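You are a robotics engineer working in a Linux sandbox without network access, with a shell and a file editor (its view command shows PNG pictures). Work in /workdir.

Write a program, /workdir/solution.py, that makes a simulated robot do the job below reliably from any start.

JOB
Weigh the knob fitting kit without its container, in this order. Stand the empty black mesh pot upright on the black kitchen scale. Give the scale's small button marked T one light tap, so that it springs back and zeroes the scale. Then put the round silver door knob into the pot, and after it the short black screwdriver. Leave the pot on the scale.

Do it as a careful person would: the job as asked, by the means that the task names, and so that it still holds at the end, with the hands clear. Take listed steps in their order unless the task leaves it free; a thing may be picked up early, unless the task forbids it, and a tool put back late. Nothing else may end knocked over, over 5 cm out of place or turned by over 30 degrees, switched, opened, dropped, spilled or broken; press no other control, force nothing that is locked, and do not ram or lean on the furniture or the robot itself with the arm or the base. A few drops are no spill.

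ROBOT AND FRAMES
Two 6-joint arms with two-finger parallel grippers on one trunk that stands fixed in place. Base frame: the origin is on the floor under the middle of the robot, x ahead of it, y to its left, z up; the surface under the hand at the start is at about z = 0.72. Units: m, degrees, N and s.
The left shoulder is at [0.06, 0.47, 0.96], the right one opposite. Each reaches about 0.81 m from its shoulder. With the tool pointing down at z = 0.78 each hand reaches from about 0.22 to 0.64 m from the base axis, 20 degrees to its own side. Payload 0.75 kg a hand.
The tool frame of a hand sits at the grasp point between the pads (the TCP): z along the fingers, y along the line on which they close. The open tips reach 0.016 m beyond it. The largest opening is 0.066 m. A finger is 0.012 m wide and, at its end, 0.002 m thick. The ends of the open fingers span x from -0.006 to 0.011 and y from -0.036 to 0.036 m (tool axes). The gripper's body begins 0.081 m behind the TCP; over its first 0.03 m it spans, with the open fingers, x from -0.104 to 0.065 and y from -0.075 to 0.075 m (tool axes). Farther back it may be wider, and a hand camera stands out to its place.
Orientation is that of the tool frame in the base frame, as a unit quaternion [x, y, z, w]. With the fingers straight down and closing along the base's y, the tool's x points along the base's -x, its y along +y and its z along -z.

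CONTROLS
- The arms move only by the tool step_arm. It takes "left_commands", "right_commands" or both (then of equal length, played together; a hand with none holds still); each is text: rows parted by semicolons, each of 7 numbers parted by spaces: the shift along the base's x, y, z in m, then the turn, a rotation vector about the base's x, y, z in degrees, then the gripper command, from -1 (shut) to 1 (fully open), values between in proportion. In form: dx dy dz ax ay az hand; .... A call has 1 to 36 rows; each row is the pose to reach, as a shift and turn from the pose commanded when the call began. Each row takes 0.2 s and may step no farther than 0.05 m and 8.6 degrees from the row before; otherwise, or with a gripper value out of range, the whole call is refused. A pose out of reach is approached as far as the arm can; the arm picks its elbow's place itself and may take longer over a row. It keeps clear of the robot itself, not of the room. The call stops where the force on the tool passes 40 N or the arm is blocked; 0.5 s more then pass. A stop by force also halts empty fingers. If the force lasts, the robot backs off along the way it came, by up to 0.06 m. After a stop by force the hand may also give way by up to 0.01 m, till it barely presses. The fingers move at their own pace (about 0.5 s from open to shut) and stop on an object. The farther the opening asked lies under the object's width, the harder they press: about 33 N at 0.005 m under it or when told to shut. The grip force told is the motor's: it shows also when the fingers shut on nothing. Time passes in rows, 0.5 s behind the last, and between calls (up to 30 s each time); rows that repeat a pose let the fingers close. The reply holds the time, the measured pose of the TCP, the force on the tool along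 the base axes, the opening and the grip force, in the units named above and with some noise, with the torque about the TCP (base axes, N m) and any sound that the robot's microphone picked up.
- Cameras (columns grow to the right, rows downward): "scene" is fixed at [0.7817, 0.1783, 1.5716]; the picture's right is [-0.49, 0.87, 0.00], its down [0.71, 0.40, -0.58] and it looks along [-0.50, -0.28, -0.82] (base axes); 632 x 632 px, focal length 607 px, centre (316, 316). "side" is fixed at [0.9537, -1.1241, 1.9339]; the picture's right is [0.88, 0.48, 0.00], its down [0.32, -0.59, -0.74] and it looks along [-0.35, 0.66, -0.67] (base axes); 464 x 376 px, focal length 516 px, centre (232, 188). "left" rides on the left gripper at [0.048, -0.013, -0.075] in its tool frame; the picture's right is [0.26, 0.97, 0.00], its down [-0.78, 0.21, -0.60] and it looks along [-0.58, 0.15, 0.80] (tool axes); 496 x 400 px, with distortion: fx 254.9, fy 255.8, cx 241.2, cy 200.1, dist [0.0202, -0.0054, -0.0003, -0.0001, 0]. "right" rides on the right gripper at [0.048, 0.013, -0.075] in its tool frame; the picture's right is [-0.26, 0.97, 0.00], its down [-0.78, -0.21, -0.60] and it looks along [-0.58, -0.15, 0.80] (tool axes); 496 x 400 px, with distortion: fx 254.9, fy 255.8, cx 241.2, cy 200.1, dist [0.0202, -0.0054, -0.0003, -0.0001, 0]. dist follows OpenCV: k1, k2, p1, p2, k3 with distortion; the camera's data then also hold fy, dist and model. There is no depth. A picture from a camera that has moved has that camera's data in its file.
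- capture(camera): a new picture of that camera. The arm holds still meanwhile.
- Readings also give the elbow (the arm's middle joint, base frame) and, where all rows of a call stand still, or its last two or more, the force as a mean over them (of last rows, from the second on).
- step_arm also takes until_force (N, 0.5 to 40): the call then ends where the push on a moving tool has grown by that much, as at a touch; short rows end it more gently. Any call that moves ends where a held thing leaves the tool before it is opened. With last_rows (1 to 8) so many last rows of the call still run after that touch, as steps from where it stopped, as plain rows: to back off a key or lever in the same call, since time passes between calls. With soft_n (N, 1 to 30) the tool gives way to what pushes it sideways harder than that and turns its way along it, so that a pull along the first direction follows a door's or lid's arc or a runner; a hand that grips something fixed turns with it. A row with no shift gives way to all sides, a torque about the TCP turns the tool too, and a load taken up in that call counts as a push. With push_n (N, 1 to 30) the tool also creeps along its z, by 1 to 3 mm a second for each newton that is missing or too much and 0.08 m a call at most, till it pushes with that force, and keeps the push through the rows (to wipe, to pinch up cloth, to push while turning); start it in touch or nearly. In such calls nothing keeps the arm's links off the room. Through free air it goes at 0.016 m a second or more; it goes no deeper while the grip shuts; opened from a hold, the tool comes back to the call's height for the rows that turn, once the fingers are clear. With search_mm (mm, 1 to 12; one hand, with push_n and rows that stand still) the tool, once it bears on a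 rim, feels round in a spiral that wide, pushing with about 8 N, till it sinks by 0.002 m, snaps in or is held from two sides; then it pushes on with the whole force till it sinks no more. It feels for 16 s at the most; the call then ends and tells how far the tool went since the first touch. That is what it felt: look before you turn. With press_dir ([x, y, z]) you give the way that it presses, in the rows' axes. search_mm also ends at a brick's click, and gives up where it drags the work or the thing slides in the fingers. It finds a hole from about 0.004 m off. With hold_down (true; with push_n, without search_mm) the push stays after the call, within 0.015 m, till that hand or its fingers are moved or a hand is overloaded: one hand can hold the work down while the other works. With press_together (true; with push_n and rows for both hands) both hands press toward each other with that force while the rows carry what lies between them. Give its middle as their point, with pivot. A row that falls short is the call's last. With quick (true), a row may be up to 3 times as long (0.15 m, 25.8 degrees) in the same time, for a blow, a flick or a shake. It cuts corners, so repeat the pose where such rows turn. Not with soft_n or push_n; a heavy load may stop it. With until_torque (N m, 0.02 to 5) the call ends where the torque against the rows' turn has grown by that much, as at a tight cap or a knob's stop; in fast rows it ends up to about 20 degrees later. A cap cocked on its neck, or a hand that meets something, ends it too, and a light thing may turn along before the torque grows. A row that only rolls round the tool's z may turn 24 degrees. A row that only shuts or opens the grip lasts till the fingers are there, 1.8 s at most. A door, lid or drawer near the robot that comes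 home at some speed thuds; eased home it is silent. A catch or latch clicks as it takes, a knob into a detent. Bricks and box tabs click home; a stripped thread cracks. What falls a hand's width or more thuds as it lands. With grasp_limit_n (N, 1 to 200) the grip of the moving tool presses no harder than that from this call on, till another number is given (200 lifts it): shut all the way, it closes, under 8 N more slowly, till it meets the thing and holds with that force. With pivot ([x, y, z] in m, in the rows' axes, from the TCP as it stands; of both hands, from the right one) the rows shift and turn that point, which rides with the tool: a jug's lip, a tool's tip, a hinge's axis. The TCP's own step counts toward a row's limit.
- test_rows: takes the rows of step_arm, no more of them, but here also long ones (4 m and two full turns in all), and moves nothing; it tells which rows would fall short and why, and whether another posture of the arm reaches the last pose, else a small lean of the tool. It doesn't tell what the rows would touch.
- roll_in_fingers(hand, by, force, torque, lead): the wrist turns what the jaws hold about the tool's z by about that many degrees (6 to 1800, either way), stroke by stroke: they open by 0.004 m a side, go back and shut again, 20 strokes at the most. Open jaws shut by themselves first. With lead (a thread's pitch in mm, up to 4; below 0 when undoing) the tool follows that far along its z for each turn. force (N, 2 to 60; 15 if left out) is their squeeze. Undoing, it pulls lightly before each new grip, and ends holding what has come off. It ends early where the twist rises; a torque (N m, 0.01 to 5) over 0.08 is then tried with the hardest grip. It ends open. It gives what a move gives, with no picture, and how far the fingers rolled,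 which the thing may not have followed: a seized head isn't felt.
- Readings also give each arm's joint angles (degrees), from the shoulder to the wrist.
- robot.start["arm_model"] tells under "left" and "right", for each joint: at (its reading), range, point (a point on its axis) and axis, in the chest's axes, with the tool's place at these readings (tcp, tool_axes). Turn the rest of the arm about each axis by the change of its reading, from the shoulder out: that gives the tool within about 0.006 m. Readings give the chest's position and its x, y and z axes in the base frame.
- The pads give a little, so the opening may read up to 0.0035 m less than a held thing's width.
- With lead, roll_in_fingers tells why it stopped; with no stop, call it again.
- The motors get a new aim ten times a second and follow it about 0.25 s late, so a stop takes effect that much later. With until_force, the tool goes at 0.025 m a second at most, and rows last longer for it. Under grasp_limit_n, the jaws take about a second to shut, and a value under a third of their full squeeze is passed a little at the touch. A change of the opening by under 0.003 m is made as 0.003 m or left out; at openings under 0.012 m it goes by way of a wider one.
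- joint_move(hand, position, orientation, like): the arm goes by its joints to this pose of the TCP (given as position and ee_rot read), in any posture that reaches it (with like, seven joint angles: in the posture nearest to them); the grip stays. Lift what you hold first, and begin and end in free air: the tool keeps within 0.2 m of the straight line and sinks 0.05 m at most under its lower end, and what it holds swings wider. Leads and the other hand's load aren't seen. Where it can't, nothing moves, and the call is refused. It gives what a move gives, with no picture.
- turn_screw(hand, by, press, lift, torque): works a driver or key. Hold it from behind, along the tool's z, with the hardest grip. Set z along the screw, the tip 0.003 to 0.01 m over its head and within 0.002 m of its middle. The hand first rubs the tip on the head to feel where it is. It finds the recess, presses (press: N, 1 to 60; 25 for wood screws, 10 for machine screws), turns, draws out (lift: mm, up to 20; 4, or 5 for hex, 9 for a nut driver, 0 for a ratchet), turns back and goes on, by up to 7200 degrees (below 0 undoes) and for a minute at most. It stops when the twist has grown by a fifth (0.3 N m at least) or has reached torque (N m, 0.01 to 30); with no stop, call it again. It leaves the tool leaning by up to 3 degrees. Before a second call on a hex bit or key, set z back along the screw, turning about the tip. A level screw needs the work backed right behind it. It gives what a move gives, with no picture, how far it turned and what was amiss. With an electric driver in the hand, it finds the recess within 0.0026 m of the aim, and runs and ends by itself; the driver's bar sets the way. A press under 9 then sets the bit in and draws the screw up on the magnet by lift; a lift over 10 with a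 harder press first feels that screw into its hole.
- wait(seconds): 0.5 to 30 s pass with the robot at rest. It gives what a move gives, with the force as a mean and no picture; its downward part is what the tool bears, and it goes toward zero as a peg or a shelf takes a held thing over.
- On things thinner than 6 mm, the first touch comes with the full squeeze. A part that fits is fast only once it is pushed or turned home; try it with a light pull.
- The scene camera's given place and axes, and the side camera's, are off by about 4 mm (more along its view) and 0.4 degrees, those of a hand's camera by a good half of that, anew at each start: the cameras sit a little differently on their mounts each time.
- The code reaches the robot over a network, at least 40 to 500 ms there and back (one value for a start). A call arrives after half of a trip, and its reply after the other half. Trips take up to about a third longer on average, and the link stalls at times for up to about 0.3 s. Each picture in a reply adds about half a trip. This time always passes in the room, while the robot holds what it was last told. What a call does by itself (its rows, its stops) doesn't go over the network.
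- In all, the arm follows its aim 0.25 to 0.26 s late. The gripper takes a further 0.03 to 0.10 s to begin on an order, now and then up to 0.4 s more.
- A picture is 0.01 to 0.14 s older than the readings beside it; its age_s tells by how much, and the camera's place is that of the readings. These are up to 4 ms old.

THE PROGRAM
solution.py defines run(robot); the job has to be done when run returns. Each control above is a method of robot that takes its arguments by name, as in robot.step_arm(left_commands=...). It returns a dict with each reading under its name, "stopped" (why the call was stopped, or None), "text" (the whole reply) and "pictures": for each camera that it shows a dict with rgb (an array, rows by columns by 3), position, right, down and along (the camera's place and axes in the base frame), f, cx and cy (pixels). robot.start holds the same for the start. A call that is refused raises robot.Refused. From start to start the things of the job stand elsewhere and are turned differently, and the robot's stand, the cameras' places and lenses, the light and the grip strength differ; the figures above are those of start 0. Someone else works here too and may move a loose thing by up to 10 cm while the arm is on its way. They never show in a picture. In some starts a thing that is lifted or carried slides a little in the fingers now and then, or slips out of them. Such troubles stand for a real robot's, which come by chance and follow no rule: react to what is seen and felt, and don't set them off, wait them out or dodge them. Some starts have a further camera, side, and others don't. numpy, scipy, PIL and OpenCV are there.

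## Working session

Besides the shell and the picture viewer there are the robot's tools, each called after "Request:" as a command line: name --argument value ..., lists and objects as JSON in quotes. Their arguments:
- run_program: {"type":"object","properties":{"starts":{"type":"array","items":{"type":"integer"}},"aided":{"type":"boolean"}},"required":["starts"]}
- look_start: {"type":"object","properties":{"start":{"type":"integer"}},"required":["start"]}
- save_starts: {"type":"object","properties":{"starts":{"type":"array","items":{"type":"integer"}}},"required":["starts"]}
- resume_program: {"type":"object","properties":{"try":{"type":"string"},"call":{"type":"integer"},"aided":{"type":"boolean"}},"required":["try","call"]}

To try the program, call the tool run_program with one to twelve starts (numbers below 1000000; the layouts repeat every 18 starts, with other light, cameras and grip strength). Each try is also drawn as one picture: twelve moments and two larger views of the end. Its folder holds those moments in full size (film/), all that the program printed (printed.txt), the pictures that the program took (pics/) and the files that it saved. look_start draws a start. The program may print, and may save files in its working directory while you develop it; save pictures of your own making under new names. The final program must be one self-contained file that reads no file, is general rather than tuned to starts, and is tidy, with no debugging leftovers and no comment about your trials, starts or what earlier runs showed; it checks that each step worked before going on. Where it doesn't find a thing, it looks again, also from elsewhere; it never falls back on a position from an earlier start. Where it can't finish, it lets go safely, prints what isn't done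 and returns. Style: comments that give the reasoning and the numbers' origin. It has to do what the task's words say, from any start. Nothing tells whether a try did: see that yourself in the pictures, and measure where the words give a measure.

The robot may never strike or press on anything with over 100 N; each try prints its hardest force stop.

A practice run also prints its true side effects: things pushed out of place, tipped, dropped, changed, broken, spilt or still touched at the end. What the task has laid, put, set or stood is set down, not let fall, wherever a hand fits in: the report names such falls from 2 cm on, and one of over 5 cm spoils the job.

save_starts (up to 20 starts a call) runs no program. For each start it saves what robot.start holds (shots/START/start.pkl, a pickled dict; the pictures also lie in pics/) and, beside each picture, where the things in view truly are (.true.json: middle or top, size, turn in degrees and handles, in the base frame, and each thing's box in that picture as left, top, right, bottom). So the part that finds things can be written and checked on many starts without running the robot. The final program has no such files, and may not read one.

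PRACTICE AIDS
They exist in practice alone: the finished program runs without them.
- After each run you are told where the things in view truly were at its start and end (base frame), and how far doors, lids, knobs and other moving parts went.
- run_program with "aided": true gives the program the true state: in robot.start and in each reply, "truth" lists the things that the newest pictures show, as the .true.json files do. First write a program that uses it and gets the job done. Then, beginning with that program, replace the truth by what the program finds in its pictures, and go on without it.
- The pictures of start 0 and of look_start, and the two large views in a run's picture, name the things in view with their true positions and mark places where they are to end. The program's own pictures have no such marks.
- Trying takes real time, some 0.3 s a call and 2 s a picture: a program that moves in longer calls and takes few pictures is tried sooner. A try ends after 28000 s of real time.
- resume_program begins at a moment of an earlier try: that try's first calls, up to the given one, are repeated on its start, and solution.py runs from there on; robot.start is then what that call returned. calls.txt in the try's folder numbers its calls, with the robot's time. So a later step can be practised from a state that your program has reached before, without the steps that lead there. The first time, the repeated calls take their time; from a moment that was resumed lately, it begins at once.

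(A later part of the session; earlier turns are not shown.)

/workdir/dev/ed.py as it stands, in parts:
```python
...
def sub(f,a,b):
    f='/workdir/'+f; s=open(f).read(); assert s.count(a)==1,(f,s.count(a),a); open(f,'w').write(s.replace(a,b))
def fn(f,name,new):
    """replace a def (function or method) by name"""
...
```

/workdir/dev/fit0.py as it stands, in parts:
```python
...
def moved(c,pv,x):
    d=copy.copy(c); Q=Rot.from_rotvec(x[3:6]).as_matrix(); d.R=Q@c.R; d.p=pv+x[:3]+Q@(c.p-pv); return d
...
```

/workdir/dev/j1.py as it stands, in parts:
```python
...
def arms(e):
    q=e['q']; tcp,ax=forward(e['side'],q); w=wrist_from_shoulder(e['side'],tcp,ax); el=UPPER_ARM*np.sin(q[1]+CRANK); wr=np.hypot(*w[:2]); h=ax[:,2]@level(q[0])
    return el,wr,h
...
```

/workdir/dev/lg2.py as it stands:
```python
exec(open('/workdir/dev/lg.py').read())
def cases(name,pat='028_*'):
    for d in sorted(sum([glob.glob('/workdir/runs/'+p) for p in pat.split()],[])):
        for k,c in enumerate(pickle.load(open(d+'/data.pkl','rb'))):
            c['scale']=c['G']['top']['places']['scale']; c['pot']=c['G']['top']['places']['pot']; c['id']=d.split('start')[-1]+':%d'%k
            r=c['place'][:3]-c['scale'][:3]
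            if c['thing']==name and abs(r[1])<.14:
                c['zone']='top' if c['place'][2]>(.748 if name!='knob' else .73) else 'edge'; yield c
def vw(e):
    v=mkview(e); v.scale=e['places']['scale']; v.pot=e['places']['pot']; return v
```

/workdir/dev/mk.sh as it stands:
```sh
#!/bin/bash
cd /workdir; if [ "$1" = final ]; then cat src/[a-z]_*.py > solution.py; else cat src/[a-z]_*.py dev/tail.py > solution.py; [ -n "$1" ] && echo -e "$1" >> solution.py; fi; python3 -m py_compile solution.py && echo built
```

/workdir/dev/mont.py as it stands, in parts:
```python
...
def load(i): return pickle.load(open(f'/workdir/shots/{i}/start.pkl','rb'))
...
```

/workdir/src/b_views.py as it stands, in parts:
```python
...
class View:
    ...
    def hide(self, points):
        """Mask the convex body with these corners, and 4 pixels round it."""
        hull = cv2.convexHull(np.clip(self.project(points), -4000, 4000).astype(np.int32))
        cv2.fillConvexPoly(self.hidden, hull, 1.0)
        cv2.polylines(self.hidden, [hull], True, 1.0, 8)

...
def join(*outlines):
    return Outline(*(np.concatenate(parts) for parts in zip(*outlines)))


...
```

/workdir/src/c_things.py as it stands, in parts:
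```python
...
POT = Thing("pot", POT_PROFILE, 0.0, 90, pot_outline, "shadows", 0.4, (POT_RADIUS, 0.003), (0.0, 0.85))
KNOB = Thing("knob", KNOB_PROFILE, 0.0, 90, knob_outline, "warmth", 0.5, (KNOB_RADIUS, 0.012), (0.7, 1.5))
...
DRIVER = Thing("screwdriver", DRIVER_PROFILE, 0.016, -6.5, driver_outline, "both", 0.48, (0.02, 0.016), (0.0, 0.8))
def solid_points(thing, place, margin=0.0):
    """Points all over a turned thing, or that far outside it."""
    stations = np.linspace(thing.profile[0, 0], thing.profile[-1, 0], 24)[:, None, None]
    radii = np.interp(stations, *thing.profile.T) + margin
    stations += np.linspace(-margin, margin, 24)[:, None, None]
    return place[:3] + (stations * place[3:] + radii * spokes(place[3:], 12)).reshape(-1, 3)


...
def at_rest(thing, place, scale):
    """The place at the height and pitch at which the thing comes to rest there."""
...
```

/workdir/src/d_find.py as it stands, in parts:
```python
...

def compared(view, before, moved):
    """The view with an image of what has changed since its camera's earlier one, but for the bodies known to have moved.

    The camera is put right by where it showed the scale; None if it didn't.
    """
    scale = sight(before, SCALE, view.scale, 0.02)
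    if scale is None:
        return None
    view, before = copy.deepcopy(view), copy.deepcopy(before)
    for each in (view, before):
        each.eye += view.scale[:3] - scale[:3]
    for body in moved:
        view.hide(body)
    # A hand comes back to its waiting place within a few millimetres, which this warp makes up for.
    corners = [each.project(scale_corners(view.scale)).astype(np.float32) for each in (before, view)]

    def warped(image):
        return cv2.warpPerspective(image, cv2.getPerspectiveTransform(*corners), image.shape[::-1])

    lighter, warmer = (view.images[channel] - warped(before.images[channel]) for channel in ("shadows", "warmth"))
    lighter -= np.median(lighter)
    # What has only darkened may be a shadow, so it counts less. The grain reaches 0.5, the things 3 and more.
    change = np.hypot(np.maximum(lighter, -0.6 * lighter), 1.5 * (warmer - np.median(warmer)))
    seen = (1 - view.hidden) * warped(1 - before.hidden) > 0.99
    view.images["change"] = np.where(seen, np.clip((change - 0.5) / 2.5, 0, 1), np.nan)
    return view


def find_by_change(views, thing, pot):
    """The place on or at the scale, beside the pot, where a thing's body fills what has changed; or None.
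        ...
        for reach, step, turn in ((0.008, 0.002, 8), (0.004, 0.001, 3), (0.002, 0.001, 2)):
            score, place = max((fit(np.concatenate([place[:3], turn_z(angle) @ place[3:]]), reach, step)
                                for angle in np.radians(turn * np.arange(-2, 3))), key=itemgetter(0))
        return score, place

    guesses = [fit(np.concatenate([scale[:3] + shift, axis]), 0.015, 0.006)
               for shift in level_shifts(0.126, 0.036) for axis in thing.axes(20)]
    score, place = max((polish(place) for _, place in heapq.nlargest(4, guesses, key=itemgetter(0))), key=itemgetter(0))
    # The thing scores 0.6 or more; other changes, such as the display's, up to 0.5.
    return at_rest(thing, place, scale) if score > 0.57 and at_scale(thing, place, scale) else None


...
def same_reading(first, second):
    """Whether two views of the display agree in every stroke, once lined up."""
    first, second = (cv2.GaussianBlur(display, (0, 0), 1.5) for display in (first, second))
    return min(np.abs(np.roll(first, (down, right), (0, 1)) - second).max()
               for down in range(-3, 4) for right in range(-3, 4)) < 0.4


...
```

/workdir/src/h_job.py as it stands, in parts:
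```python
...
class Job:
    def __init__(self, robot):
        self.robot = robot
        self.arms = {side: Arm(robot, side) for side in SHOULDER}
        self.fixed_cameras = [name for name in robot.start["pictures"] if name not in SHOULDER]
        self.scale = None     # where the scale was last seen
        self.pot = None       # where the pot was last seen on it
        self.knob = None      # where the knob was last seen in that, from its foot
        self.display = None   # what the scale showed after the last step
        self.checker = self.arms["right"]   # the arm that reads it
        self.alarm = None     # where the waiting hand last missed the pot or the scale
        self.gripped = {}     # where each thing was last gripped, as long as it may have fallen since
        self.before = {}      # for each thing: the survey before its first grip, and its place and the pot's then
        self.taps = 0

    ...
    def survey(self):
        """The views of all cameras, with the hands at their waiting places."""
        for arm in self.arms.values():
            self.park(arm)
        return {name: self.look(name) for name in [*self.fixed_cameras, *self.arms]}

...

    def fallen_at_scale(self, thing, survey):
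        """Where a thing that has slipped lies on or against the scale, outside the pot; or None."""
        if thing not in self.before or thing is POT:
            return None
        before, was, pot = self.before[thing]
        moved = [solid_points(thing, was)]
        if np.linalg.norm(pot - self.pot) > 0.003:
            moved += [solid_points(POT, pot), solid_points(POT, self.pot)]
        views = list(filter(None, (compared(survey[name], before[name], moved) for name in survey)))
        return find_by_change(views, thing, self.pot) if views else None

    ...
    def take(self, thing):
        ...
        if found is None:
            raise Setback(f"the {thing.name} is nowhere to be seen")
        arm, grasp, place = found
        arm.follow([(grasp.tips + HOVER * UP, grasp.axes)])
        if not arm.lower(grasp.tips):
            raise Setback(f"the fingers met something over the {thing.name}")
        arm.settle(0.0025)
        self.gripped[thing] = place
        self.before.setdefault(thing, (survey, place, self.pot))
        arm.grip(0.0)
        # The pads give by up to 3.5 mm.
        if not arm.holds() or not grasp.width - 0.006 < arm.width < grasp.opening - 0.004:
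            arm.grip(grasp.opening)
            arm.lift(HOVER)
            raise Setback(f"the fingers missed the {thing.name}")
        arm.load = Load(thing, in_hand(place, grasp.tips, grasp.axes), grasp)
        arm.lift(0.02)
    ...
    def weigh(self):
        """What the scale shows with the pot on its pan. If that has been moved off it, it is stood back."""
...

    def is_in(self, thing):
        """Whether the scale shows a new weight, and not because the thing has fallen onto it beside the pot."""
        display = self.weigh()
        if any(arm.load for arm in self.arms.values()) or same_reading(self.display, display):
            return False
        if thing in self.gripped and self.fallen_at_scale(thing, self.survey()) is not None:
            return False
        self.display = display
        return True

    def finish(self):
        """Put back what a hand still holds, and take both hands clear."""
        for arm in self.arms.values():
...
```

```bash
cd /workdir && cp -r src old/src8 && cat dev/ed.py && cat dev/tail.py && cat dev/s2.sh && cat dev/sum.py && cat dev/a59.py && cat dev/a64.py
```

```text
import re
def sub(f,a,b):
    f='/workdir/'+f; s=open(f).read(); assert s.count(a)==1,(f,s.count(a),a); open(f,'w').write(s.replace(a,b))
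def fn(f,name,new):
    """replace a def (function or method) by name"""
    f='/workdir/'+f; s=open(f).read()
    m=re.search(r'^( *)def %s\(.*?(?=\n+(?:\1|) {0,0}\S(?<=\n\1\S)|\n+\S|\Z)'%name,s,re.S|re.M) if False else None
    L=s.split('\n'); i=next(k for k,l in enumerate(L) if re.match(r' *def %s\('%name,l)); ind=len(L[i])-len(L[i].lstrip())
    j=i+1
    while j<len(L) and (not L[j].strip() or len(L[j])-len(L[j].lstrip())>ind): j+=1
    while not L[j-1].strip(): j-=1
    if new is None:
        while j<len(L) and not L[j].strip(): j+=1
        L[i:j]=[]
    else: L[i:j]=new.strip('\n').split('\n')
    open(f,'w').write('\n'.join(L))


# ======== practice-only logger ========
import pickle as _pk, inspect as _in, time as _tm
np.set_printoptions(precision=1, suppress=True, linewidth=200)
_NAMES={'pot':'pen pot','knob':'spare door knob','screwdriver':'stubby screwdriver','scale':'kitchen scale'}
_run=run
FAULT=None; SLIP={}
def run(robot):
    LOG=[]; out=open('o.txt','w'); st=dict(t=0,n=0,truth={t['name']:t for t in robot.start.get('truth',[])},job=None)
    def P(*a): print('%3d %5.1f'%(st['n'],st['t']),*a,file=out,flush=True)
    def who(): return '<'.join(f.function for f in _in.stack(0)[2:12] if f.function in Job.__dict__ and f.function not in('go_over','view_of','look','attempt'))
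    class Proxy:
        start=robot.start; Refused=robot.Refused
        def __getattr__(s,name):
            def call(**k):
                st['n']+=1
                if name=='step_arm' and SLIP and st['job']:
                    key=next(iter(k)); A=st['job'].arms[key.split('_')[0]]; R=[r.split() for r in k[key].split(';')]
                    if A.load and len(R)>12 and SLIP.get(A.load.thing.name) and A.goal[0][2]<.85:
                        rng=np.random.default_rng(int(abs(robot.start['left_position'][0])*1e6)+st['n']); i=int(rng.uniform(*SLIP[A.load.thing.name].pop(0))*len(R))
                        R+=[list(R[-1]) for _ in range(min(i+6,36)-len(R))]
                        for r in R[i:i+2]: r[6]='%.3f'%(2*(A.width+.014)/MAX_OPENING-1)
                        k[key]=';'.join(' '.join(r) for r in R); P('SLIP',A.load.thing.name,'row',i,'of',len(R))
                try: r=getattr(robot,name)(**k)
                except robot.Refused as e: P('REFUSED',name,e); raise
                st['t']=r.get('time_s',st['t'])
                if name=='capture':
                    for t in r.get('truth',[]): st['truth'][t['name']]=t
                    c=k['camera']; j=st['job']; A=j.arms.get(c); pic=dict(r['pictures'][c])
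                    LOG.append(dict(tag=who(),cam=c,pic=pic,truth=dict(st['truth']),n=st['n'],w=A and A.width,off=A and A.offsets,mount=A and A.mount,pose=A and A.pose(),
                        places=dict(scale=j.scale,pot=j.pot),load=A and A.load and (A.load.thing.name,A.load.held),
                        loads={s:(B.load.thing.name,B.load.held,B.pose()) for s,B in j.arms.items() if B.load}))
                    P('pic',len(LOG)-1,c,who())
                else:
                    if r.get('stopped'): P('STOPPED',who(),r['stopped'])
                    if r.get('heard'): P('SOUND',who(),r.get('heard'))
                return r
            return call
    def true_place(thing):
        t=st['truth'].get(_NAMES[thing.name])
        if not t: return None
        c=np.array(t['centre'])
        if thing is DRIVER: return np.r_[c-.022*level(np.radians(t['yaw'])),DRIVER.axis(np.radians(t['yaw']))]
        if thing is SCALE: return np.r_[c[:2],.738,level(np.radians(t['yaw']+90))]
        return np.r_[c-UP*t['size'][2]/2,UP]
    def err(thing,p):
        q=true_place(thing)
        if q is None or p is None: return None if p is None else (p[:3]*1e3).round()
        d=st.get('d',0)
        return '%s a%.0f tilt%s'%((p[:3]-q[:3]-d)*1e3,np.degrees(np.arccos(min(1,p[3:]@q[3:]))),st['truth'][_NAMES[thing.name]].get('tilt'))
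    g=globals()
    def wrap(name,fmt,owner=None):
        f=getattr(owner,name) if owner else g[name]
        def w(*a,**k):
            t0=_tm.process_time(); r=f(*a,**k); s=fmt(r,*a,**k)
            if s is not None: P('   ',name,s,'(%.1fs)'%(_tm.process_time()-t0) if _tm.process_time()-t0>.5 else '')
            return r
        setattr(owner,name,w) if owner else g.__setitem__(name,w)
    top=lambda: [f.function for f in _in.stack(0)[3:6]]
    RS=[]
    wrap('refine',lambda r,*a,**k: RS.append(r))
    def sg(r,v,th,*a,**k):
        b=max(RS[-2:],key=lambda s:s.score); return '%s%s s%.2f v%.2f %s [%s]'%('NONE ' if r is None else '',th.name,b.score,b.in_view,err(th,b.place),who().split('<')[0])
    wrap('sight',sg)
    wrap('search',lambda r,v,th,*a,**k: th.name+' '+' | '.join('s%.2f %s'%(s.score,err(th,s.place)) for s in r[:3]))
    wrap('fit_mount',lambda r,*a: '%s %.2f'%(r[0]*1e3,r[1]))
    wrap('match_scale',lambda r,*a: None if r else 'FAILED')
    wrap('fit_offsets',lambda r,*a: st.update(d=r[1][:3]-true_place(SCALE)[:3]) if true_place(SCALE) is not None else None)
    wrap('fit_offsets',lambda r,*a: '%s %s %s misfit %.2f'%(np.degrees(r[0]['left']),np.degrees(r[0]['right']),st.get('d',0)*1e3,r[2]))
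    wrap('shows_zero',lambda r,d: '%s width %.1f'%(r,np.ptp(np.flatnonzero(d.max(axis=0)>.5))*.5))
    wrap('knob_in_pot',lambda r,*a: 'none' if r is None else str(r*1e3))
    wrap('same_reading',lambda r,*a: r)
    lean=lambda ax: np.degrees(np.arccos(-ax[2,2]))
    wrap('plan_drop',lambda r,side,th,held,w,pot,k=None: None if 'plan_grasp' in top() or not r else 'tip-knob %s lean %.0f fall %.0f'%(None if k is None else (1e3*(min(solid_points(th,from_hand(held,*r[1:])),key=lambda p:p[2])-pot[:3]-k)[:2]),lean(r[2]),1e3*(solid_points(th,from_hand(held,*r[1:]))[:,2].min()-pot[2]-POT_FLOOR)))
    for n in('plan_grasp','plan_pinch'): wrap(n,lambda r,*a: 'NONE' if r is None else 'lean %.0f width %.1f'%(lean(r.axes),r.width*1e3))
    wrap('find_by_change',lambda r,V,th,pot: '%d views %s %s'%(len(V),None if r is None else ((r[:3]-V[0].scale[:3])*1e3).round(),err(th,r)))
    wrap('lower',lambda r,*a: None if r else 'STALL',Arm)
    wrap('follow',lambda r,A,poses,**k: '%s %d rows miss %s w%.1f %s'%(A.side[0],len(poses),A.miss()*1e3,A.width*1e3,who().split('<')[0]),Arm)
    wrap('grip',lambda r,A,o,**k: '%.1f -> %.1f miss %s'%(o*1e3,A.width*1e3,A.miss()*1e3),Arm)
    JL=[]; c0=Arm.commands_for; f0=Arm.follow
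    def cf(A,poses):
        r=c0(A,poses); A._wanted=r[1]; return r
    def ff(A,poses,**k):
        q0=A.joints.copy(); cq0=inverse(A.side,*A.command); lag=A.sag.copy(); f0(A,poses,**k); j=st['job']
        JL.append(dict(side=A.side,q0=q0,c0=cq0,q=A.joints.copy(),c=inverse(A.side,*A.command),wanted=A._wanted,sag=lag,rows=len(poses),miss=A.miss(),load=A.load and A.load.thing.name,who=who(),n=st['n']))
    Arm.commands_for=cf; Arm.follow=ff
    i0=Job.__init__
    def init(s,r): st['job']=s; i0(s,r)
    Job.__init__=init
    if FAULT:
        t0=Job.travel; rng=np.random.default_rng(int(abs(robot.start['left_position'][0])*1e6)); left=dict(FAULT)
        def tr(j,A,tips,axes,*a,**k):
            f=A.load and left.pop(A.load.thing.name,None)
            if f:
                h,part,lean=(rng.uniform(*x) for x in f); p,ax=A.goal
                p=p+h*UP; A.follow(A.route(A.goal,(pulled_in(A.side,p,ax),ax)))
                p=p+(part*(tips-p) if part<1 else j.scale[:3]+[rng.uniform(-.07,.0),rng.uniform(.05,.07),0]-p)*[1,1,0]; ax=ax@turn_y(-np.radians(lean)); A.follow(A.route(A.goal,(pulled_in(A.side,p,ax),ax)))
                P('FAULT',A.load.thing.name,h,part,lean); A.grip(A.width+.012); A.grip(0.0); A.check_load()
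            return t0(j,A,tips,axes,*a,**k)
        Job.travel=tr
    s0=Setback.__init__
    Setback.__init__=lambda s,m: (P('SETBACK',m),s0(s,m))[1]
    try: _run(Proxy())
    finally: _pk.dump(LOG,open('log.pkl','wb')); _pk.dump(JL,open('joints.pkl','wb'))
#!/bin/bash
# s2.sh RUNGLOB : recovery story
for d in /workdir/runs/$1; do echo "== $(basename $d) $(cat $d/printed.txt | head -3)"; grep -E "SLIP|FAULT|SETBACK|STOPPED|find_by_change|STALL|NONE|REFUSED|plan_grasp|grip 0.0" $d/o.txt | awk '/SLIP|FAULT|SETBACK/{f=1} f' | sed 's/  */ /g; s/miss.*//' | cut -c1-110; done
# one-line summaries of tries
import sys,pickle,glob,re,numpy as np
for d in sorted(sum([glob.glob('/workdir/runs/'+p) for p in sys.argv[1].split()],[])):
    o=open(d+'/o.txt').read().split('\n'); pr=open(d+'/printed.txt').read().strip()
    print('==',d.split('/')[-1],'calls',o[-2].split()[0],'clicks',sum('click' in l for l in o),pr)
    for l in o:
        if 'SETBACK' in l or 'REFUSED' in l or 'FAILED' in l or ('SOUND' in l and 'click' not in l) or 'NONE' in l: print('   ',re.sub(' +',' ',l)[:130])
    sc={}
    for l in o:
        m=re.search(r'sight (\w+) s([\d.]+).*\[(\w+)\]',l)
        if m: sc.setdefault(m[1][:3]+'/'+m[3][:4],[]).append(float(m[2]))
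    print('    min',' '.join('%s %.2f'%(k,min(v)) for k,v in sc.items()))
exec(open('/workdir/dev/lg2.py').read())
from multiprocessing import Pool
TH=sys.argv[1]; CAMS=sys.argv[2].split(','); th=DRIVER if TH!='knob' else KNOB
def one(a):
    c,ref=a; p=c['place']; t=time.time(); V=[]
    for cam in CAMS:
        if cam in c['G']:
            v=vw(c['G'][cam]); v.scale=c['scale']; V.append(compared(v,vw(ref['G'][cam]),[solid_points(th,ref['place'])]))
    V=[v for v in V if v]; q=find_by_change(V,th,c['pot'])
    if q is None: return c['id'],len(V),99,99,99,99,time.time()-t
    d=(q-p)[:3]*1e3; h=np.arctan2(p[4],p[3])
    return c['id'],len(V),d@level(h),d@level(h+np.pi/2),d[2],np.degrees(np.angle(complex(*q[3:5])/complex(*p[3:5]))) if lies(p) and lies(q) else 0,time.time()-t
C=list(cases(TH)); refs={}; ALL={}
for run in glob.glob('runs/028_*'):
    k=run.split('start')[-1]; ALL[k]=pickle.load(open(run+'/data.pkl','rb')); refs[k]=[c for c in ALL[k] if c['thing']==TH][0]
J=[(c,refs[c['id'].split(':')[0]]) for c in C if not c['id'].startswith('1000')]
if len(sys.argv)>3:
    J=[]
    for k,D in ALL.items():
        c=D[0]; c.update(id=k,scale=c['G']['top']['places']['scale'],pot=c['G']['top']['places']['pot']); r=[c for c in D if c['thing']=='screwdriver'][0]; r.update({x:c[x] for x in('id','scale','pot')}); J+=[(c,r),(r,c)]
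R=Pool(2).map(one,J)
for r in R:
    if abs(r[2])>6 or abs(r[3])>4 or abs(r[5])>10: print('%8s %d al%4.0f ac%4.0f z%3.0f a%4.0f %.0fs'%r)
print(len(R),np.percentile(np.abs([r[2:] for r in R]),[50,90],axis=0))
exec(open('/workdir/dev/a63.py').read().split("if __name__")[0])
src=open('/workdir/src/d_find.py').read(); exec(src[src.index('def find_by_change'):src.index('def door_in')].replace('return at_rest(thing, place, scale) if score > 0.57 and at_scale(thing, place, scale) else None','return score,at_rest(thing, place, scale)'))
from multiprocessing import Pool
def one(run):
    L,S=surveys(run); S=[s for s in S if 'put_in' in s['tag'] or 'is_in' in s['tag']]; out=[]; ref={}
    for s in S:
        e=s['E']['right']; T=e['truth']; pot=e['places']['pot']
        if pot is None: continue
        th=KNOB if np.linalg.norm(tplace(e,KNOB)[:2]-pot[:2])>.03 else DRIVER
        if th not in ref: ref[th]=s; continue
        if 'is_in' in s['tag'] : pass
        r=ref[th]; p0=r['E']['right']['places']['pot']; mv=np.linalg.norm(p0-pot); p=tplace(e,th); line='%s %d %s moved %.0f at %s'%(run,s['i'],th.name[:4],mv*1e3,((p-e['places']['scale'])[:2]*1e3).round())
        if mv<.003 or (out and out[-1].split('moved')[1][:18]==line.split('moved')[1][:18]): continue
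        for mask in([],[solid_points(POT,p0),solid_points(POT,pot)]):
            V=list(filter(None,(compared(s['V'][c],r['V'][c],[solid_points(th,tplace(r['E']['right'],th))]+mask) for c in s['V'])))
            sc,q=find_by_change(V,th,pot); line+=' | %.2f %s'%(sc,((q-p)[:2]*1e3).round())
        out.append(line)
    return out
for o in Pool(2).map(one,[d.split('/')[-1] for d in sorted(glob.glob('runs/03[0-2]_*'))]):
    for l in o: print(l)
```

```bash
cd /workdir && cat > /tmp/e.py <<'EOF'
import sys; sys.path.insert(0,'/workdir/dev')
from ed import *
fn('src/h_job.py','fallen_at_scale','''
    def fallen_at_scale(self, thing, survey):
        """Where a thing that has slipped lies on or against the scale, outside the pot; or None."""
        if thing not in self.before or thing is POT:
            return None
        before, was = self.before[thing]
        views = list(filter(None, (compared(survey[name], before[name], solid_points(thing, was)) for name in survey)))
        return find_by_change(views, thing, self.pot) if views else None
''')
sub('src/h_job.py','self.before.setdefault(thing, (survey, place, self.pot))','self.before.setdefault(thing, (survey, place))')
sub('src/h_job.py',"the survey before its first grip, and its place and the pot's then","the survey before its first grip, and its place then")
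sub('src/d_find.py','''def compared(view, before, moved):
    """The view with an image of what has changed since its camera's earlier one, but for the bodies known to have moved.
''','''def compared(view, before, gone):
    """The view with an image of what has changed since its camera's earlier one, but for a body known to be gone.
''')
sub('src/d_find.py','''    for body in moved:
        view.hide(body)
''','''    view.hide(gone)
''')
EOF
python3 /tmp/e.py && sed -i 's/\[solid_points(th,ref\[.place.\])\]/solid_points(th,ref["place"])/' dev/a59.py && cat > dev/a65.py <<'EOF'
# score distribution of change search
exec(open('/workdir/dev/lg2.py').read())
src=open('/workdir/src/d_find.py').read(); import re
exec(re.sub(r'return at_rest\(thing, place, scale\) if .*','return score,at_rest(thing, place, scale)',src[src.index('def find_by_change'):src.index('def door_in')]))
from multiprocessing import Pool
TH=sys.argv[1]; CAMS=sys.argv[2].split(','); th=DRIVER if TH!='knob' else KNOB
def one(a):
    c,ref=a; V=[]
    for cam in CAMS:
        if cam in c['G']:
            v=vw(c['G'][cam]); v.scale=c['scale']; V.append(compared(v,vw(ref['G'][cam]),solid_points(th,ref['place'])))
    V=[v for v in V if v]; s,q=find_by_change(V,th,c['pot'])
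    return s,np.linalg.norm((q-c['place'])[:2])
C=list(cases(TH)); refs={}
for run in glob.glob('runs/028_*'):
    k=run.split('start')[-1]; refs[k]=[c for c in pickle.load(open(run+'/data.pkl','rb')) if c['thing']==TH][0]
R=Pool(2).map(one,[(c,refs[c['id'].split(':')[0]]) for c in C if not c['id'].startswith('1000')])
print(TH,len(R),' '.join('%.2f(%.0f)'%(s,d*1e3) for s,d in sorted(R)[:14]))
EOF
export OMP_NUM_THREADS=1; time python3 dev/a65.py screwdriver scene,left,right; python3 dev/a65.py knob scene,left,right; grep -h knob_in_pot runs/0{2[1-9],3[0-2]}_*/o.txt | grep -c none
```

```text
screwdriver 40 0.64(4) 0.67(1) 0.68(2) 0.68(7) 0.70(18) 0.70(1) 0.71(20) 0.71(2) 0.72(3) 0.72(6) 0.72(1) 0.73(1) 0.74(2) 0.74(3)
knob 10 0.78(0) 0.78(1) 0.80(2) 0.80(1) 0.80(1) 0.81(1) 0.81(4) 0.86(2) 0.87(2) 0.87(1)
184
real	1m25.467s
user	2m45.632s
sys	0m0.742s
```

```bash
cd /workdir && python3 - <<'EOF'
import glob
from collections import Counter
C=Counter()
for d in sorted(glob.glob('runs/02[1-9]_*')+glob.glob('runs/03[0-2]_*')):
    try: L=open(d+'/o.txt').read().split('\n')
    except: continue
    last='';seq=[]
    for l in L:
        if ' pic ' in l: last=l
        if 'knob_in_pot' in l and 'is_in' in last: seq.append('none' not in l)
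    if seq and not all(seq): print(d,''.join('Y' if s else '-' for s in seq))
    C[all(seq)]+=1
print(C)
EOF
```

```text
runs/030_start1040 -YYY
runs/030_start1041 -YYY
runs/030_start1042 -YYY
runs/030_start1043 -YYY
runs/030_start1044 -YYY
runs/030_start1045 -YYYYYY
runs/031_start1047 ---
runs/031_start1048 -YYY-
runs/031_start1049 -YYY
runs/031_start1050 -YYY
runs/031_start1051 -YYY
runs/031_start1052 -YYY
runs/031_start1053 -YYY
runs/032_start1054 --
runs/032_start1056 -Y-
runs/032_start1057 --
runs/032_start1058 -YY
runs/032_start1059 ---
Counter({True: 53, False: 18})
```

```bash
cd /workdir && cat > /tmp/e.py <<'EOF'
import sys; sys.path.insert(0,'/workdir/dev')
from ed import *
sub('src/d_find.py','''    # The thing scores 0.6 or more; other changes, such as the display's, up to 0.5.
    return at_rest(thing, place, scale) if score > 0.57 and''','''    # The thing scores 0.64 or more; other changes, such as a shifted pot, up to 0.58.
    return at_rest(thing, place, scale) if score > 0.61 and''')
fn('src/h_job.py','is_in','''
    def is_in(self, thing):
        """Whether the scale shows a new weight, and not because the thing has fallen onto it beside the pot."""
        display = self.weigh()
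        if any(arm.load for arm in self.arms.values()) or same_reading(self.display, display):
            return False
        if thing in self.gripped and ((thing is KNOB and self.knob is None)
                                      or self.fallen_at_scale(thing, self.survey()) is not None):
            return False
        self.display = display
        return True
''')
EOF
python3 /tmp/e.py
dev/mk.sh "FAULT={'knob':((.10,.14),(1,1.01),(0,10))}\nTRIES=4"; grep -h FAULT runs/032_*/o.txt; tail -3 solution.py
```

```text
built
 97 189.8 FAULT knob 0.017504010609876296 1.0989417767463074 49.23651614886424
 89 161.3 FAULT knob 0.02447828143053542 1.0432898952871772 50.884418441276914
 89 192.6 FAULT knob 0.0361055673796597 1.0746109912648538 42.49493211302517
 93 171.0 FAULT knob 0.02684476513905005 1.0584986635720421 50.06017588220444
 87 171.8 FAULT knob 0.032692856474794266 1.0032875939472918 44.87723597680854
 88 156.3 FAULT knob 0.03633261304256367 1.0015370472263962 50.92771201545328
    finally: _pk.dump(LOG,open('log.pkl','wb')); _pk.dump(JL,open('joints.pkl','wb'))
FAULT={'knob':((.10,.14),(1,1.01),(0,10))}
TRIES=4
```

```bash
cd /workdir && dev/mk.sh "FAULT={'knob':((.015,.04),(1,1.1),(40,55))}\nTRIES=4"
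```

```text
built
```

Request:
run_program --starts '[1054,1057,1059]' --aided true

```text
start 1054: the program ran to its end; ended at 352 s after 183 calls; force stops 0; side effects: none; picture: runs/033_start1054/film.png
truly, at the start (base frame, m): pen pot middle [0.487, -0.345, 0.769], turned 76.0 degrees; kitchen scale pan top [0.468, -0.05, 0.738], turned -90.0 degrees; kitchen scale tare button middle [0.364, -0.105, 0.739], slid to -0.0 (shut 0.0, open 0.002); spare door knob middle [0.346, 0.167, 0.734], turned -121.0 degrees; stubby screwdriver middle [0.495, 0.099, 0.736], turned 42.0 degrees; kitchen scale middle [0.45, -0.05, 0.729], turned -90.0 degrees
truly, at the end (base frame, m): pen pot middle [0.46, -0.043, 0.787], turned 65.0 degrees; kitchen scale pan top [0.468, -0.05, 0.738], turned -90.0 degrees; kitchen scale tare button middle [0.364, -0.105, 0.739], slid to -0.0 (shut 0.0, open 0.002); spare door knob middle [0.454, -0.03, 0.756], turned 163.0 degrees; stubby screwdriver middle [0.455, -0.041, 0.781], turned 161.0 degrees; screwdriver reverse button middle [0.657, 0.459, 0.763], slid to -0.0 (shut 0.0, open 0.003); screwdriver forward button middle [0.654, 0.48, 0.763], slid to -0.0 (shut 0.0, open 0.003); cordless screwdriver middle [0.66, 0.436, 0.741], turned 8.0 degrees; screwdriver battery middle [0.671, 0.36, 0.741], turned 8.0 degrees; screwdriver bit holder middle [0.647, 0.53, 0.741], turned to 0.0 degrees (shut 0.0, open 360.0); kitchen scale middle [0.45, -0.05, 0.729], turned -90.0 degrees
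truly, parts that move: kitchen scale tare button slides from 0 (shut) to 2 (open) mm: -0 at the start, -0 to -0 on the way, -0 at the end; screwdriver reverse button slides from 0 (shut) to 3 (open) mm: -0 at the start, -0 to -0 on the way, -0 at the end; screwdriver forward button slides from 0 (shut) to 3 (open) mm: -0 at the start, -0 to -0 on the way, -0 at the end; screwdriver bit holder turns from 0 (shut) to 360 (open) degrees: 0 at the start, 0 to 0 on the way, 0 at the end; left door release clip turns from 0 (shut) to 16 (open) degrees: -0 at the start, -0 to -0 on the way, -0 at the end

start 1057: the program ran to its end; ended at 287 s after 160 calls; force stops 0; side effects: none; picture: runs/033_start1057/film.png
truly, at the start (base frame, m): pen pot middle [0.45, -0.355, 0.769], turned -45.0 degrees; kitchen scale pan top [0.418, -0.1, 0.738], turned -90.0 degrees; kitchen scale tare button middle [0.314, -0.155, 0.739], slid to -0.0 (shut 0.0, open 0.002); spare door knob middle [0.488, 0.128, 0.734], turned -179.0 degrees; stubby screwdriver middle [0.392, 0.167, 0.736], turned 154.0 degrees; kitchen scale middle [0.4, -0.1, 0.729], turned -90.0 degrees; padded batten middle [0.7, 0.045, 0.743], turned -91.0 degrees; screwdriver battery middle [0.621, 0.31, 0.741], turned 8.0 degrees
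truly, at the end (base frame, m): pen pot middle [0.404, -0.104, 0.787], turned 8.0 degrees; kitchen scale pan top [0.418, -0.1, 0.738], turned -90.0 degrees; kitchen scale tare button middle [0.314, -0.155, 0.739], slid to -0.0 (shut 0.0, open 0.002); spare door knob middle [0.402, -0.109, 0.756], turned -94.0 degrees; stubby screwdriver middle [0.406, -0.098, 0.782], turned 90.0 degrees; screwdriver reverse button middle [0.607, 0.409, 0.763], slid to -0.0 (shut 0.0, open 0.003); cordless screwdriver middle [0.61, 0.386, 0.741], turned 8.0 degrees; screwdriver battery middle [0.621, 0.31, 0.741], turned 8.0 degrees; kitchen scale middle [0.4, -0.1, 0.729], turned -90.0 degrees; padded batten middle [0.7, -0.315, 0.743], turned -89.0 degrees; left door panel middle [0.696, -0.225, 0.78], turned 1.0 degrees; sponge middle [0.4, 0.74, 0.736]; left door release clip middle [0.722, -0.615, 0.812], turned to -0.0 degrees (shut 0.0, open 16.0)
truly, parts that move: kitchen scale tare button slides from 0 (shut) to 2 (open) mm: -0 at the start, -0 to -0 on the way, -0 at the end; screwdriver reverse button slides from 0 (shut) to 3 (open) mm: -0 at the start, -0 to -0 on the way, -0 at the end; screwdriver bit holder turns from 0 (shut) to 360 (open) degrees: 0 at the start, 0 to 0 on the way, 0 at the end; left door release clip turns from 0 (shut) to 16 (open) degrees: -0 at the start, -0 to -0 on the way, -0 at the end; screwdriver forward button slides from 0 (shut) to 3 (open) mm: -0 at the start, -0 to -0 on the way, -0 at the end

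start 1059: the program ran to its end; ended at 268 s after 158 calls; force stops 0; side effects: none; picture: runs/033_start1059/film.png
truly, at the start (base frame, m): pen pot middle [0.484, -0.364, 0.769], turned 82.0 degrees; kitchen scale pan top [0.468, -0.05, 0.738], turned -90.0 degrees; kitchen scale tare button middle [0.364, -0.105, 0.739], slid to -0.0 (shut 0.0, open 0.002); spare door knob middle [0.389, 0.254, 0.734], turned -69.0 degrees; stubby screwdriver middle [0.508, 0.213, 0.736], turned 131.0 degrees; kitchen scale middle [0.45, -0.05, 0.729], turned -90.0 degrees
truly, at the end (base frame, m): pen pot middle [0.457, -0.045, 0.787], turned 78.0 degrees; kitchen scale pan top [0.468, -0.05, 0.738], turned -90.0 degrees; kitchen scale tare button middle [0.364, -0.105, 0.739], slid to -0.0 (shut 0.0, open 0.002); spare door knob middle [0.452, -0.049, 0.756], turned -58.0 degrees; stubby screwdriver middle [0.457, -0.04, 0.782], turned 83.0 degrees; cordless screwdriver middle [0.661, 0.436, 0.741], turned 8.0 degrees; screwdriver battery middle [0.671, 0.36, 0.741], turned 8.0 degrees; kitchen scale middle [0.45, -0.05, 0.729], turned -90.0 degrees
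truly, parts that move: kitchen scale tare button slides from 0 (shut) to 2 (open) mm: -0 at the start, -0 to -0 on the way, -0 at the end; screwdriver reverse button slides from 0 (shut) to 3 (open) mm: -0 at the start, -0 to -0 on the way, -0 at the end; screwdriver forward button slides from 0 (shut) to 3 (open) mm: -0 at the start, -0 to -0 on the way, -0 at the end; screwdriver bit holder turns from 0 (shut) to 360 (open) degrees: 0 at the start, 0 to 0 on the way, 0 at the end; left door release clip turns from 0 (shut) to 16 (open) degrees: -0 at the start, -0 to -0 on the way, -0 at the end
```

```bash
cd /workdir && dev/s2.sh '033_*' | head -40; dev/mk.sh "SLIP={'pot':[(.25,.9)]}\nTRIES=4"
```

```text
== 033_start1054 
 89 179.0 FAULT knob 0.017504010609876296 1.0989417767463074 50.67738711164818
 91 181.7 grip 0.0 -> 0.0 
 91 181.7 SETBACK the knob slipped out of the hand
100 198.7 sight NONE scale s0.13 v1.00 [ 2. -24.1 -0.7] a0 tilt0 [fallen_at_scale] 
100 198.7 find_by_change 3 views [-26. 80. 0.] [ 2. 10.4 1.9] a0 tilt109 
102 207.5 sight NONE knob s0.29 v1.00 [3.9 2.3 2.4] a0 tilt109 [close_in] 
102 207.5 plan_grasp lean 24 width 15.8 (0.6s)
104 213.2 sight NONE knob s0.36 v1.00 [-6.6 6.8 4.1] a0 tilt109 [close_in] 
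111 221.3 grip 0.0 -> 0.0 
113 224.0 SETBACK the fingers 
122 238.6 sight NONE scale s0.14 v1.00 [ 1.9 -25. -0.5] a0 tilt0 [fallen_at_scale] 
122 238.6 find_by_change 3 views [-3. 67. -0.] [ 0.9 -1.6 1.9] a0 tilt109 
124 247.2 sight NONE knob s0.00 v1.00 [ 11.4 -12.6 1.4] a0 tilt109 [close_in] 
124 247.2 plan_grasp lean 24 width 15.8 
126 252.7 sight NONE knob s0.00 v1.00 [ 8.5 -12.6 3.6] a0 tilt109 [close_in] 
133 261.3 grip 0.0 -> 26.4 
155 299.3 plan_grasp lean 18 width 34.3 
164 315.1 grip 0.0 -> 34.1 
== 033_start1057 
 87 163.4 FAULT knob 0.02684476513905005 1.0584986635720421 51.29513191165333
 89 165.9 grip 0.0 -> 0.0 
 89 165.9 SETBACK the knob slipped out of the hand
 98 182.8 find_by_change 4 views [-8. 54. 0.] [-0.6 0.5 -0. ] a0 tilt0 (0.6s)
100 190.4 sight NONE knob s0.00 v1.00 [-0.5 2.8 0.5] a0 tilt0 [close_in] 
100 190.4 plan_grasp lean 18 width 15.8 
102 198.5 sight NONE knob s0.00 v1.00 [ 1.7 3.5 -2.8] a0 tilt0 [close_in] 
109 205.3 grip 0.0 -> 13.0 
132 243.4 plan_grasp lean 0 width 34.3 
141 255.2 grip 0.0 -> 33.8 
== 033_start1059 
 88 158.1 FAULT knob 0.03633261304256367 1.0015370472263962 51.945784011589964
 90 160.4 grip 0.0 -> 0.0 
 90 160.4 SETBACK the knob slipped out of the hand
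 99 176.1 find_by_change 4 views [-37. 53. -0.] [-0.9 3.1 0. ] a0 tilt0 (0.6s)
101 183.7 sight NONE knob s0.00 v1.00 [0.8 2.1 0. ] a0 tilt0 [close_in] 
101 183.7 plan_grasp lean 30 width 15.8 (0.5s)
103 188.4 sight NONE knob s0.00 v1.00 [-5.4 3.1 5.7] a0 tilt0 [close_in] 
110 195.2 grip 0.0 -> 13.6 
132 228.4 plan_grasp lean 12 width 34.3 
built
```

Request:
run_program --starts '[1060,1061,1062,1063,1064,1065]' --aided true

```text
start 1060: the program ran to its end; ended at 331 s after 163 calls; force stops 0; side effects: none; picture: runs/034_start1060/film.png
truly, at the start (base frame, m): pen pot middle [0.559, -0.325, 0.769], turned 151.0 degrees; kitchen scale pan top [0.518, -0.05, 0.738], turned -90.0 degrees; kitchen scale tare button middle [0.414, -0.105, 0.739], slid to -0.0 (shut 0.0, open 0.002); spare door knob middle [0.511, 0.211, 0.734], turned 131.0 degrees; stubby screwdriver middle [0.583, 0.291, 0.736], turned 154.0 degrees; kitchen scale middle [0.5, -0.05, 0.729], turned -90.0 degrees
truly, at the end (base frame, m): pen pot middle [0.503, -0.032, 0.787], turned 130.0 degrees; kitchen scale pan top [0.518, -0.05, 0.738], turned -90.0 degrees; kitchen scale tare button middle [0.414, -0.105, 0.739], slid to -0.0 (shut 0.0, open 0.002); spare door knob middle [0.502, -0.034, 0.756], turned 157.0 degrees; stubby screwdriver middle [0.501, -0.025, 0.782], turned 97.0 degrees; cordless screwdriver middle [0.711, 0.436, 0.741], turned 8.0 degrees; screwdriver battery middle [0.721, 0.36, 0.741], turned 8.0 degrees
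truly, parts that move: kitchen scale tare button slides from 0 (shut) to 2 (open) mm: -0 at the start, -0 to -0 on the way, -0 at the end; screwdriver reverse button slides from 0 (shut) to 3 (open) mm: -0 at the start, -0 to -0 on the way, -0 at the end; screwdriver forward button slides from 0 (shut) to 3 (open) mm: -0 at the start, -0 to -0 on the way, -0 at the end; left door release clip turns from 0 (shut) to 16 (open) degrees: -0 at the start, -0 to -0 on the way, -0 at the end; screwdriver bit holder turns from 0 (shut) to 360 (open) degrees: 0 at the start, 0 to 0 on the way, 0 at the end

start 1061: the program ran to its end; ended at 304 s after 164 calls; force stops 0; side effects: none; picture: runs/034_start1061/film.png
truly, at the start (base frame, m): pen pot middle [0.373, -0.368, 0.769], turned -94.0 degrees; kitchen scale pan top [0.418, -0.05, 0.738], turned -90.0 degrees; kitchen scale tare button middle [0.314, -0.105, 0.739], slid to -0.0 (shut 0.0, open 0.002); spare door knob middle [0.384, 0.258, 0.734], turned -50.0 degrees; stubby screwdriver middle [0.375, 0.101, 0.736], turned -91.0 degrees; kitchen scale middle [0.4, -0.05, 0.729], turned -90.0 degrees; padded batten middle [0.7, 0.095, 0.743], turned -91.0 degrees
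truly, at the end (base frame, m): pen pot middle [0.42, -0.052, 0.787], turned -116.0 degrees; kitchen scale pan top [0.418, -0.05, 0.738], turned -90.0 degrees; kitchen scale tare button middle [0.314, -0.105, 0.739], slid to -0.0 (shut 0.0, open 0.002); spare door knob middle [0.424, -0.054, 0.756], turned -33.0 degrees; stubby screwdriver middle [0.415, -0.047, 0.782], turned 161.0 degrees; cordless screwdriver middle [0.611, 0.436, 0.741], turned 8.0 degrees; screwdriver battery middle [0.621, 0.36, 0.741], turned 8.0 degrees; left door release clip middle [0.722, -0.565, 0.812], turned to -0.0 degrees (shut 0.0, open 16.0); padded batten middle [0.7, -0.265, 0.743], turned -89.0 degrees; kitchen scale middle [0.4, -0.05, 0.729], turned -90.0 degrees
truly, parts that move: kitchen scale tare button slides from 0 (shut) to 2 (open) mm: -0 at the start, -0 to -0 on the way, -0 at the end; left door release clip turns from 0 (shut) to 16 (open) degrees: -0 at the start, -0 to -0 on the way, -0 at the end; screwdriver reverse button slides from 0 (shut) to 3 (open) mm: -0 at the start, -0 to -0 on the way, -0 at the end; screwdriver forward button slides from 0 (shut) to 3 (open) mm: -0 at the start, -0 to -0 on the way, -0 at the end; screwdriver bit holder turns from 0 (shut) to 360 (open) degrees: 0 at the start, 0 to 0 on the way, 0 at the end

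start 1062: the program ran to its end; ended at 337 s after 182 calls; force stops 0; side effects: none; picture: runs/034_start1062/film.png
truly, at the start (base frame, m): pen pot middle [0.513, -0.312, 0.769], turned -76.0 degrees; kitchen scale pan top [0.468, -0.1, 0.738], turned -90.0 degrees; kitchen scale tare button middle [0.364, -0.155, 0.739], slid to -0.0 (shut 0.0, open 0.002); spare door knob middle [0.522, 0.129, 0.734], turned 124.0 degrees; stubby screwdriver middle [0.395, 0.149, 0.736], turned -160.0 degrees; kitchen scale middle [0.45, -0.1, 0.729], turned -90.0 degrees; left door panel middle [0.746, -0.225, 0.78], turned 1.0 degrees; padded batten middle [0.75, -0.315, 0.743], turned -89.0 degrees
truly, at the end (base frame, m): pen pot middle [0.454, -0.083, 0.787], turned -90.0 degrees; kitchen scale pan top [0.468, -0.1, 0.738], turned -90.0 degrees; kitchen scale tare button middle [0.364, -0.155, 0.739], slid to -0.0 (shut 0.0, open 0.002); spare door knob middle [0.466, -0.099, 0.756], turned 64.0 degrees; stubby screwdriver middle [0.455, -0.077, 0.781], turned 93.0 degrees; screwdriver reverse button middle [0.657, 0.409, 0.763], slid to -0.0 (shut 0.0, open 0.003); screwdriver forward button middle [0.654, 0.43, 0.763], slid to -0.0 (shut 0.0, open 0.003); cordless screwdriver middle [0.66, 0.386, 0.741], turned 8.0 degrees; screwdriver bit holder middle [0.647, 0.48, 0.741], turned to 0.0 degrees (shut 0.0, open 360.0); screwdriver battery middle [0.671, 0.31, 0.741], turned 8.0 degrees; kitchen scale middle [0.45, -0.1, 0.729], turned -90.0 degrees; sponge middle [0.45, 0.74, 0.736]
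truly, parts that move: kitchen scale tare button slides from 0 (shut) to 2 (open) mm: -0 at the start, -0 to -0 on the way, -0 at the end; screwdriver reverse button slides from 0 (shut) to 3 (open) mm: -0 at the start, -0 to -0 on the way, -0 at the end; screwdriver forward button slides from 0 (shut) to 3 (open) mm: -0 at the start, -0 to -0 on the way, -0 at the end; screwdriver bit holder turns from 0 (shut) to 360 (open) degrees: 0 at the start, 0 to 0 on the way, 0 at the end

start 1063: the program ran to its end; ended at 262 s after 131 calls; force stops 0; side effects: none; picture: runs/034_start1063/film.png
truly, at the start (base frame, m): pen pot middle [0.447, -0.16, 0.769], turned 10.0 degrees; kitchen scale pan top [0.468, 0.0, 0.738], turned -90.0 degrees; kitchen scale tare button middle [0.364, -0.055, 0.739], slid to -0.0 (shut 0.0, open 0.002); spare door knob middle [0.358, 0.274, 0.734], turned -78.0 degrees; stubby screwdriver middle [0.496, 0.202, 0.736], turned 42.0 degrees; kitchen scale middle [0.45, 0.0, 0.729], turned -90.0 degrees
truly, at the end (base frame, m): pen pot middle [0.46, -0.003, 0.787], turned -10.0 degrees; kitchen scale pan top [0.468, 0.0, 0.738], turned -90.0 degrees; kitchen scale tare button middle [0.364, -0.055, 0.739], slid to -0.0 (shut 0.0, open 0.002); spare door knob middle [0.473, -0.016, 0.756], turned -94.0 degrees; stubby screwdriver middle [0.463, -0.002, 0.789], turned -169.0 degrees; screwdriver reverse button middle [0.657, 0.508, 0.763], slid to -0.0 (shut 0.0, open 0.003); screwdriver battery middle [0.671, 0.41, 0.741], turned 8.0 degrees; screwdriver forward button middle [0.654, 0.53, 0.763], slid to -0.0 (shut 0.0, open 0.003); cordless screwdriver middle [0.661, 0.486, 0.741], turned 8.0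 degrees; screwdriver bit holder middle [0.647, 0.58, 0.741], turned to 0.0 degrees (shut 0.0, open 360.0); left door release clip middle [0.772, -0.515, 0.812], turned to -0.0 degrees (shut 0.0, open 16.0)
truly, parts that move: kitchen scale tare button slides from 0 (shut) to 2 (open) mm: -0 at the start, -0 to -0 on the way, -0 at the end; screwdriver reverse button slides from 0 (shut) to 3 (open) mm: -0 at the start, -0 to -0 on the way, -0 at the end; screwdriver forward button slides from 0 (shut) to 3 (open) mm: -0 at the start, -0 to -0 on the way, -0 at the end; screwdriver bit holder turns from 0 (shut) to 360 (open) degrees: 0 at the start, 0 to 0 on the way, 0 at the end; left door release clip turns from 0 (shut) to 16 (open) degrees: -0 at the start, -0 to -0 on the way, -0 at the end

start 1064: the program ran to its end; ended at 308 s after 172 calls; force stops 0; side effects: none; picture: runs/034_start1064/film.png
truly, at the start (base frame, m): pen pot middle [0.391, -0.299, 0.769], turned -30.0 degrees; kitchen scale pan top [0.468, -0.1, 0.738], turned -90.0 degrees; kitchen scale tare button middle [0.364, -0.155, 0.739], slid to -0.0 (shut 0.0, open 0.002); spare door knob middle [0.396, 0.099, 0.734], turned -78.0 degrees; stubby screwdriver middle [0.498, 0.168, 0.736], turned -100.0 degrees; kitchen scale middle [0.45, -0.1, 0.729], turned -90.0 degrees
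truly, at the end (base frame, m): pen pot middle [0.462, -0.079, 0.787], turned -53.0 degrees; kitchen scale pan top [0.468, -0.1, 0.738], turned -90.0 degrees; kitchen scale tare button middle [0.364, -0.155, 0.739], slid to -0.0 (shut 0.0, open 0.002); spare door knob middle [0.447, -0.067, 0.754], turned 146.0 degrees; stubby screwdriver middle [0.459, -0.087, 0.79], turned 77.0 degrees; cordless screwdriver middle [0.661, 0.386, 0.741], turned 8.0 degrees; screwdriver battery middle [0.671, 0.31, 0.741], turned 8.0 degrees; kitchen scale middle [0.45, -0.1, 0.729], turned -90.0 degrees; sponge middle [0.45, 0.74, 0.736]
truly, parts that move: kitchen scale tare button slides from 0 (shut) to 2 (open) mm: -0 at the start, -0 to -0 on the way, -0 at the end; screwdriver bit holder turns from 0 (shut) to 360 (open) degrees: 0 at the start, 0 to 0 on the way, 0 at the end; screwdriver reverse button slides from 0 (shut) to 3 (open) mm: -0 at the start, -0 to -0 on the way, -0 at the end; screwdriver forward button slides from 0 (shut) to 3 (open) mm: -0 at the start, -0 to -0 on the way, -0 at the end

start 1065: the program ran to its end; ended at 294 s after 163 calls; force stops 0; side effects: none; picture: runs/034_start1065/film.png
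truly, at the start (base frame, m): pen pot middle [0.445, -0.189, 0.769], turned -102.0 degrees; kitchen scale pan top [0.468, 0.0, 0.738], turned -90.0 degrees; kitchen scale tare button middle [0.364, -0.055, 0.739], slid to -0.0 (shut 0.0, open 0.002); spare door knob middle [0.361, 0.203, 0.734], turned 148.0 degrees; stubby screwdriver middle [0.416, 0.304, 0.736], turned -123.0 degrees; kitchen scale middle [0.45, 0.0, 0.729], turned -90.0 degrees
truly, at the end (base frame, m): pen pot middle [0.469, -0.003, 0.787], turned -137.0 degrees; kitchen scale pan top [0.468, 0.0, 0.738], turned -90.0 degrees; kitchen scale tare button middle [0.364, -0.055, 0.739], slid to -0.0 (shut 0.0, open 0.002); spare door knob middle [0.48, -0.007, 0.756], turned 177.0 degrees; stubby screwdriver middle [0.468, 0.002, 0.782], turned 91.0 degrees; screwdriver battery middle [0.671, 0.41, 0.741], turned 8.0 degrees; cordless screwdriver middle [0.661, 0.486, 0.741], turned 8.0 degrees; left door release clip middle [0.772, -0.515, 0.812], turned to -0.0 degrees (shut 0.0, open 16.0)
truly, parts that move: kitchen scale tare button slides from 0 (shut) to 2 (open) mm: -0 at the start, -0 to -0 on the way, -0 at the end; screwdriver forward button slides from 0 (shut) to 3 (open) mm: -0 at the start, -0 to -0 on the way, -0 at the end; left door release clip turns from 0 (shut) to 16 (open) degrees: -0 at the start, -0 to -0 on the way, -0 at the end; screwdriver reverse button slides from 0 (shut) to 3 (open) mm: -0 at the start, -0 to -0 on the way, -0 at the end; screwdriver bit holder turns from 0 (shut) to 360 (open) degrees: 0 at the start, 0 to 0 on the way, 0 at the end
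```

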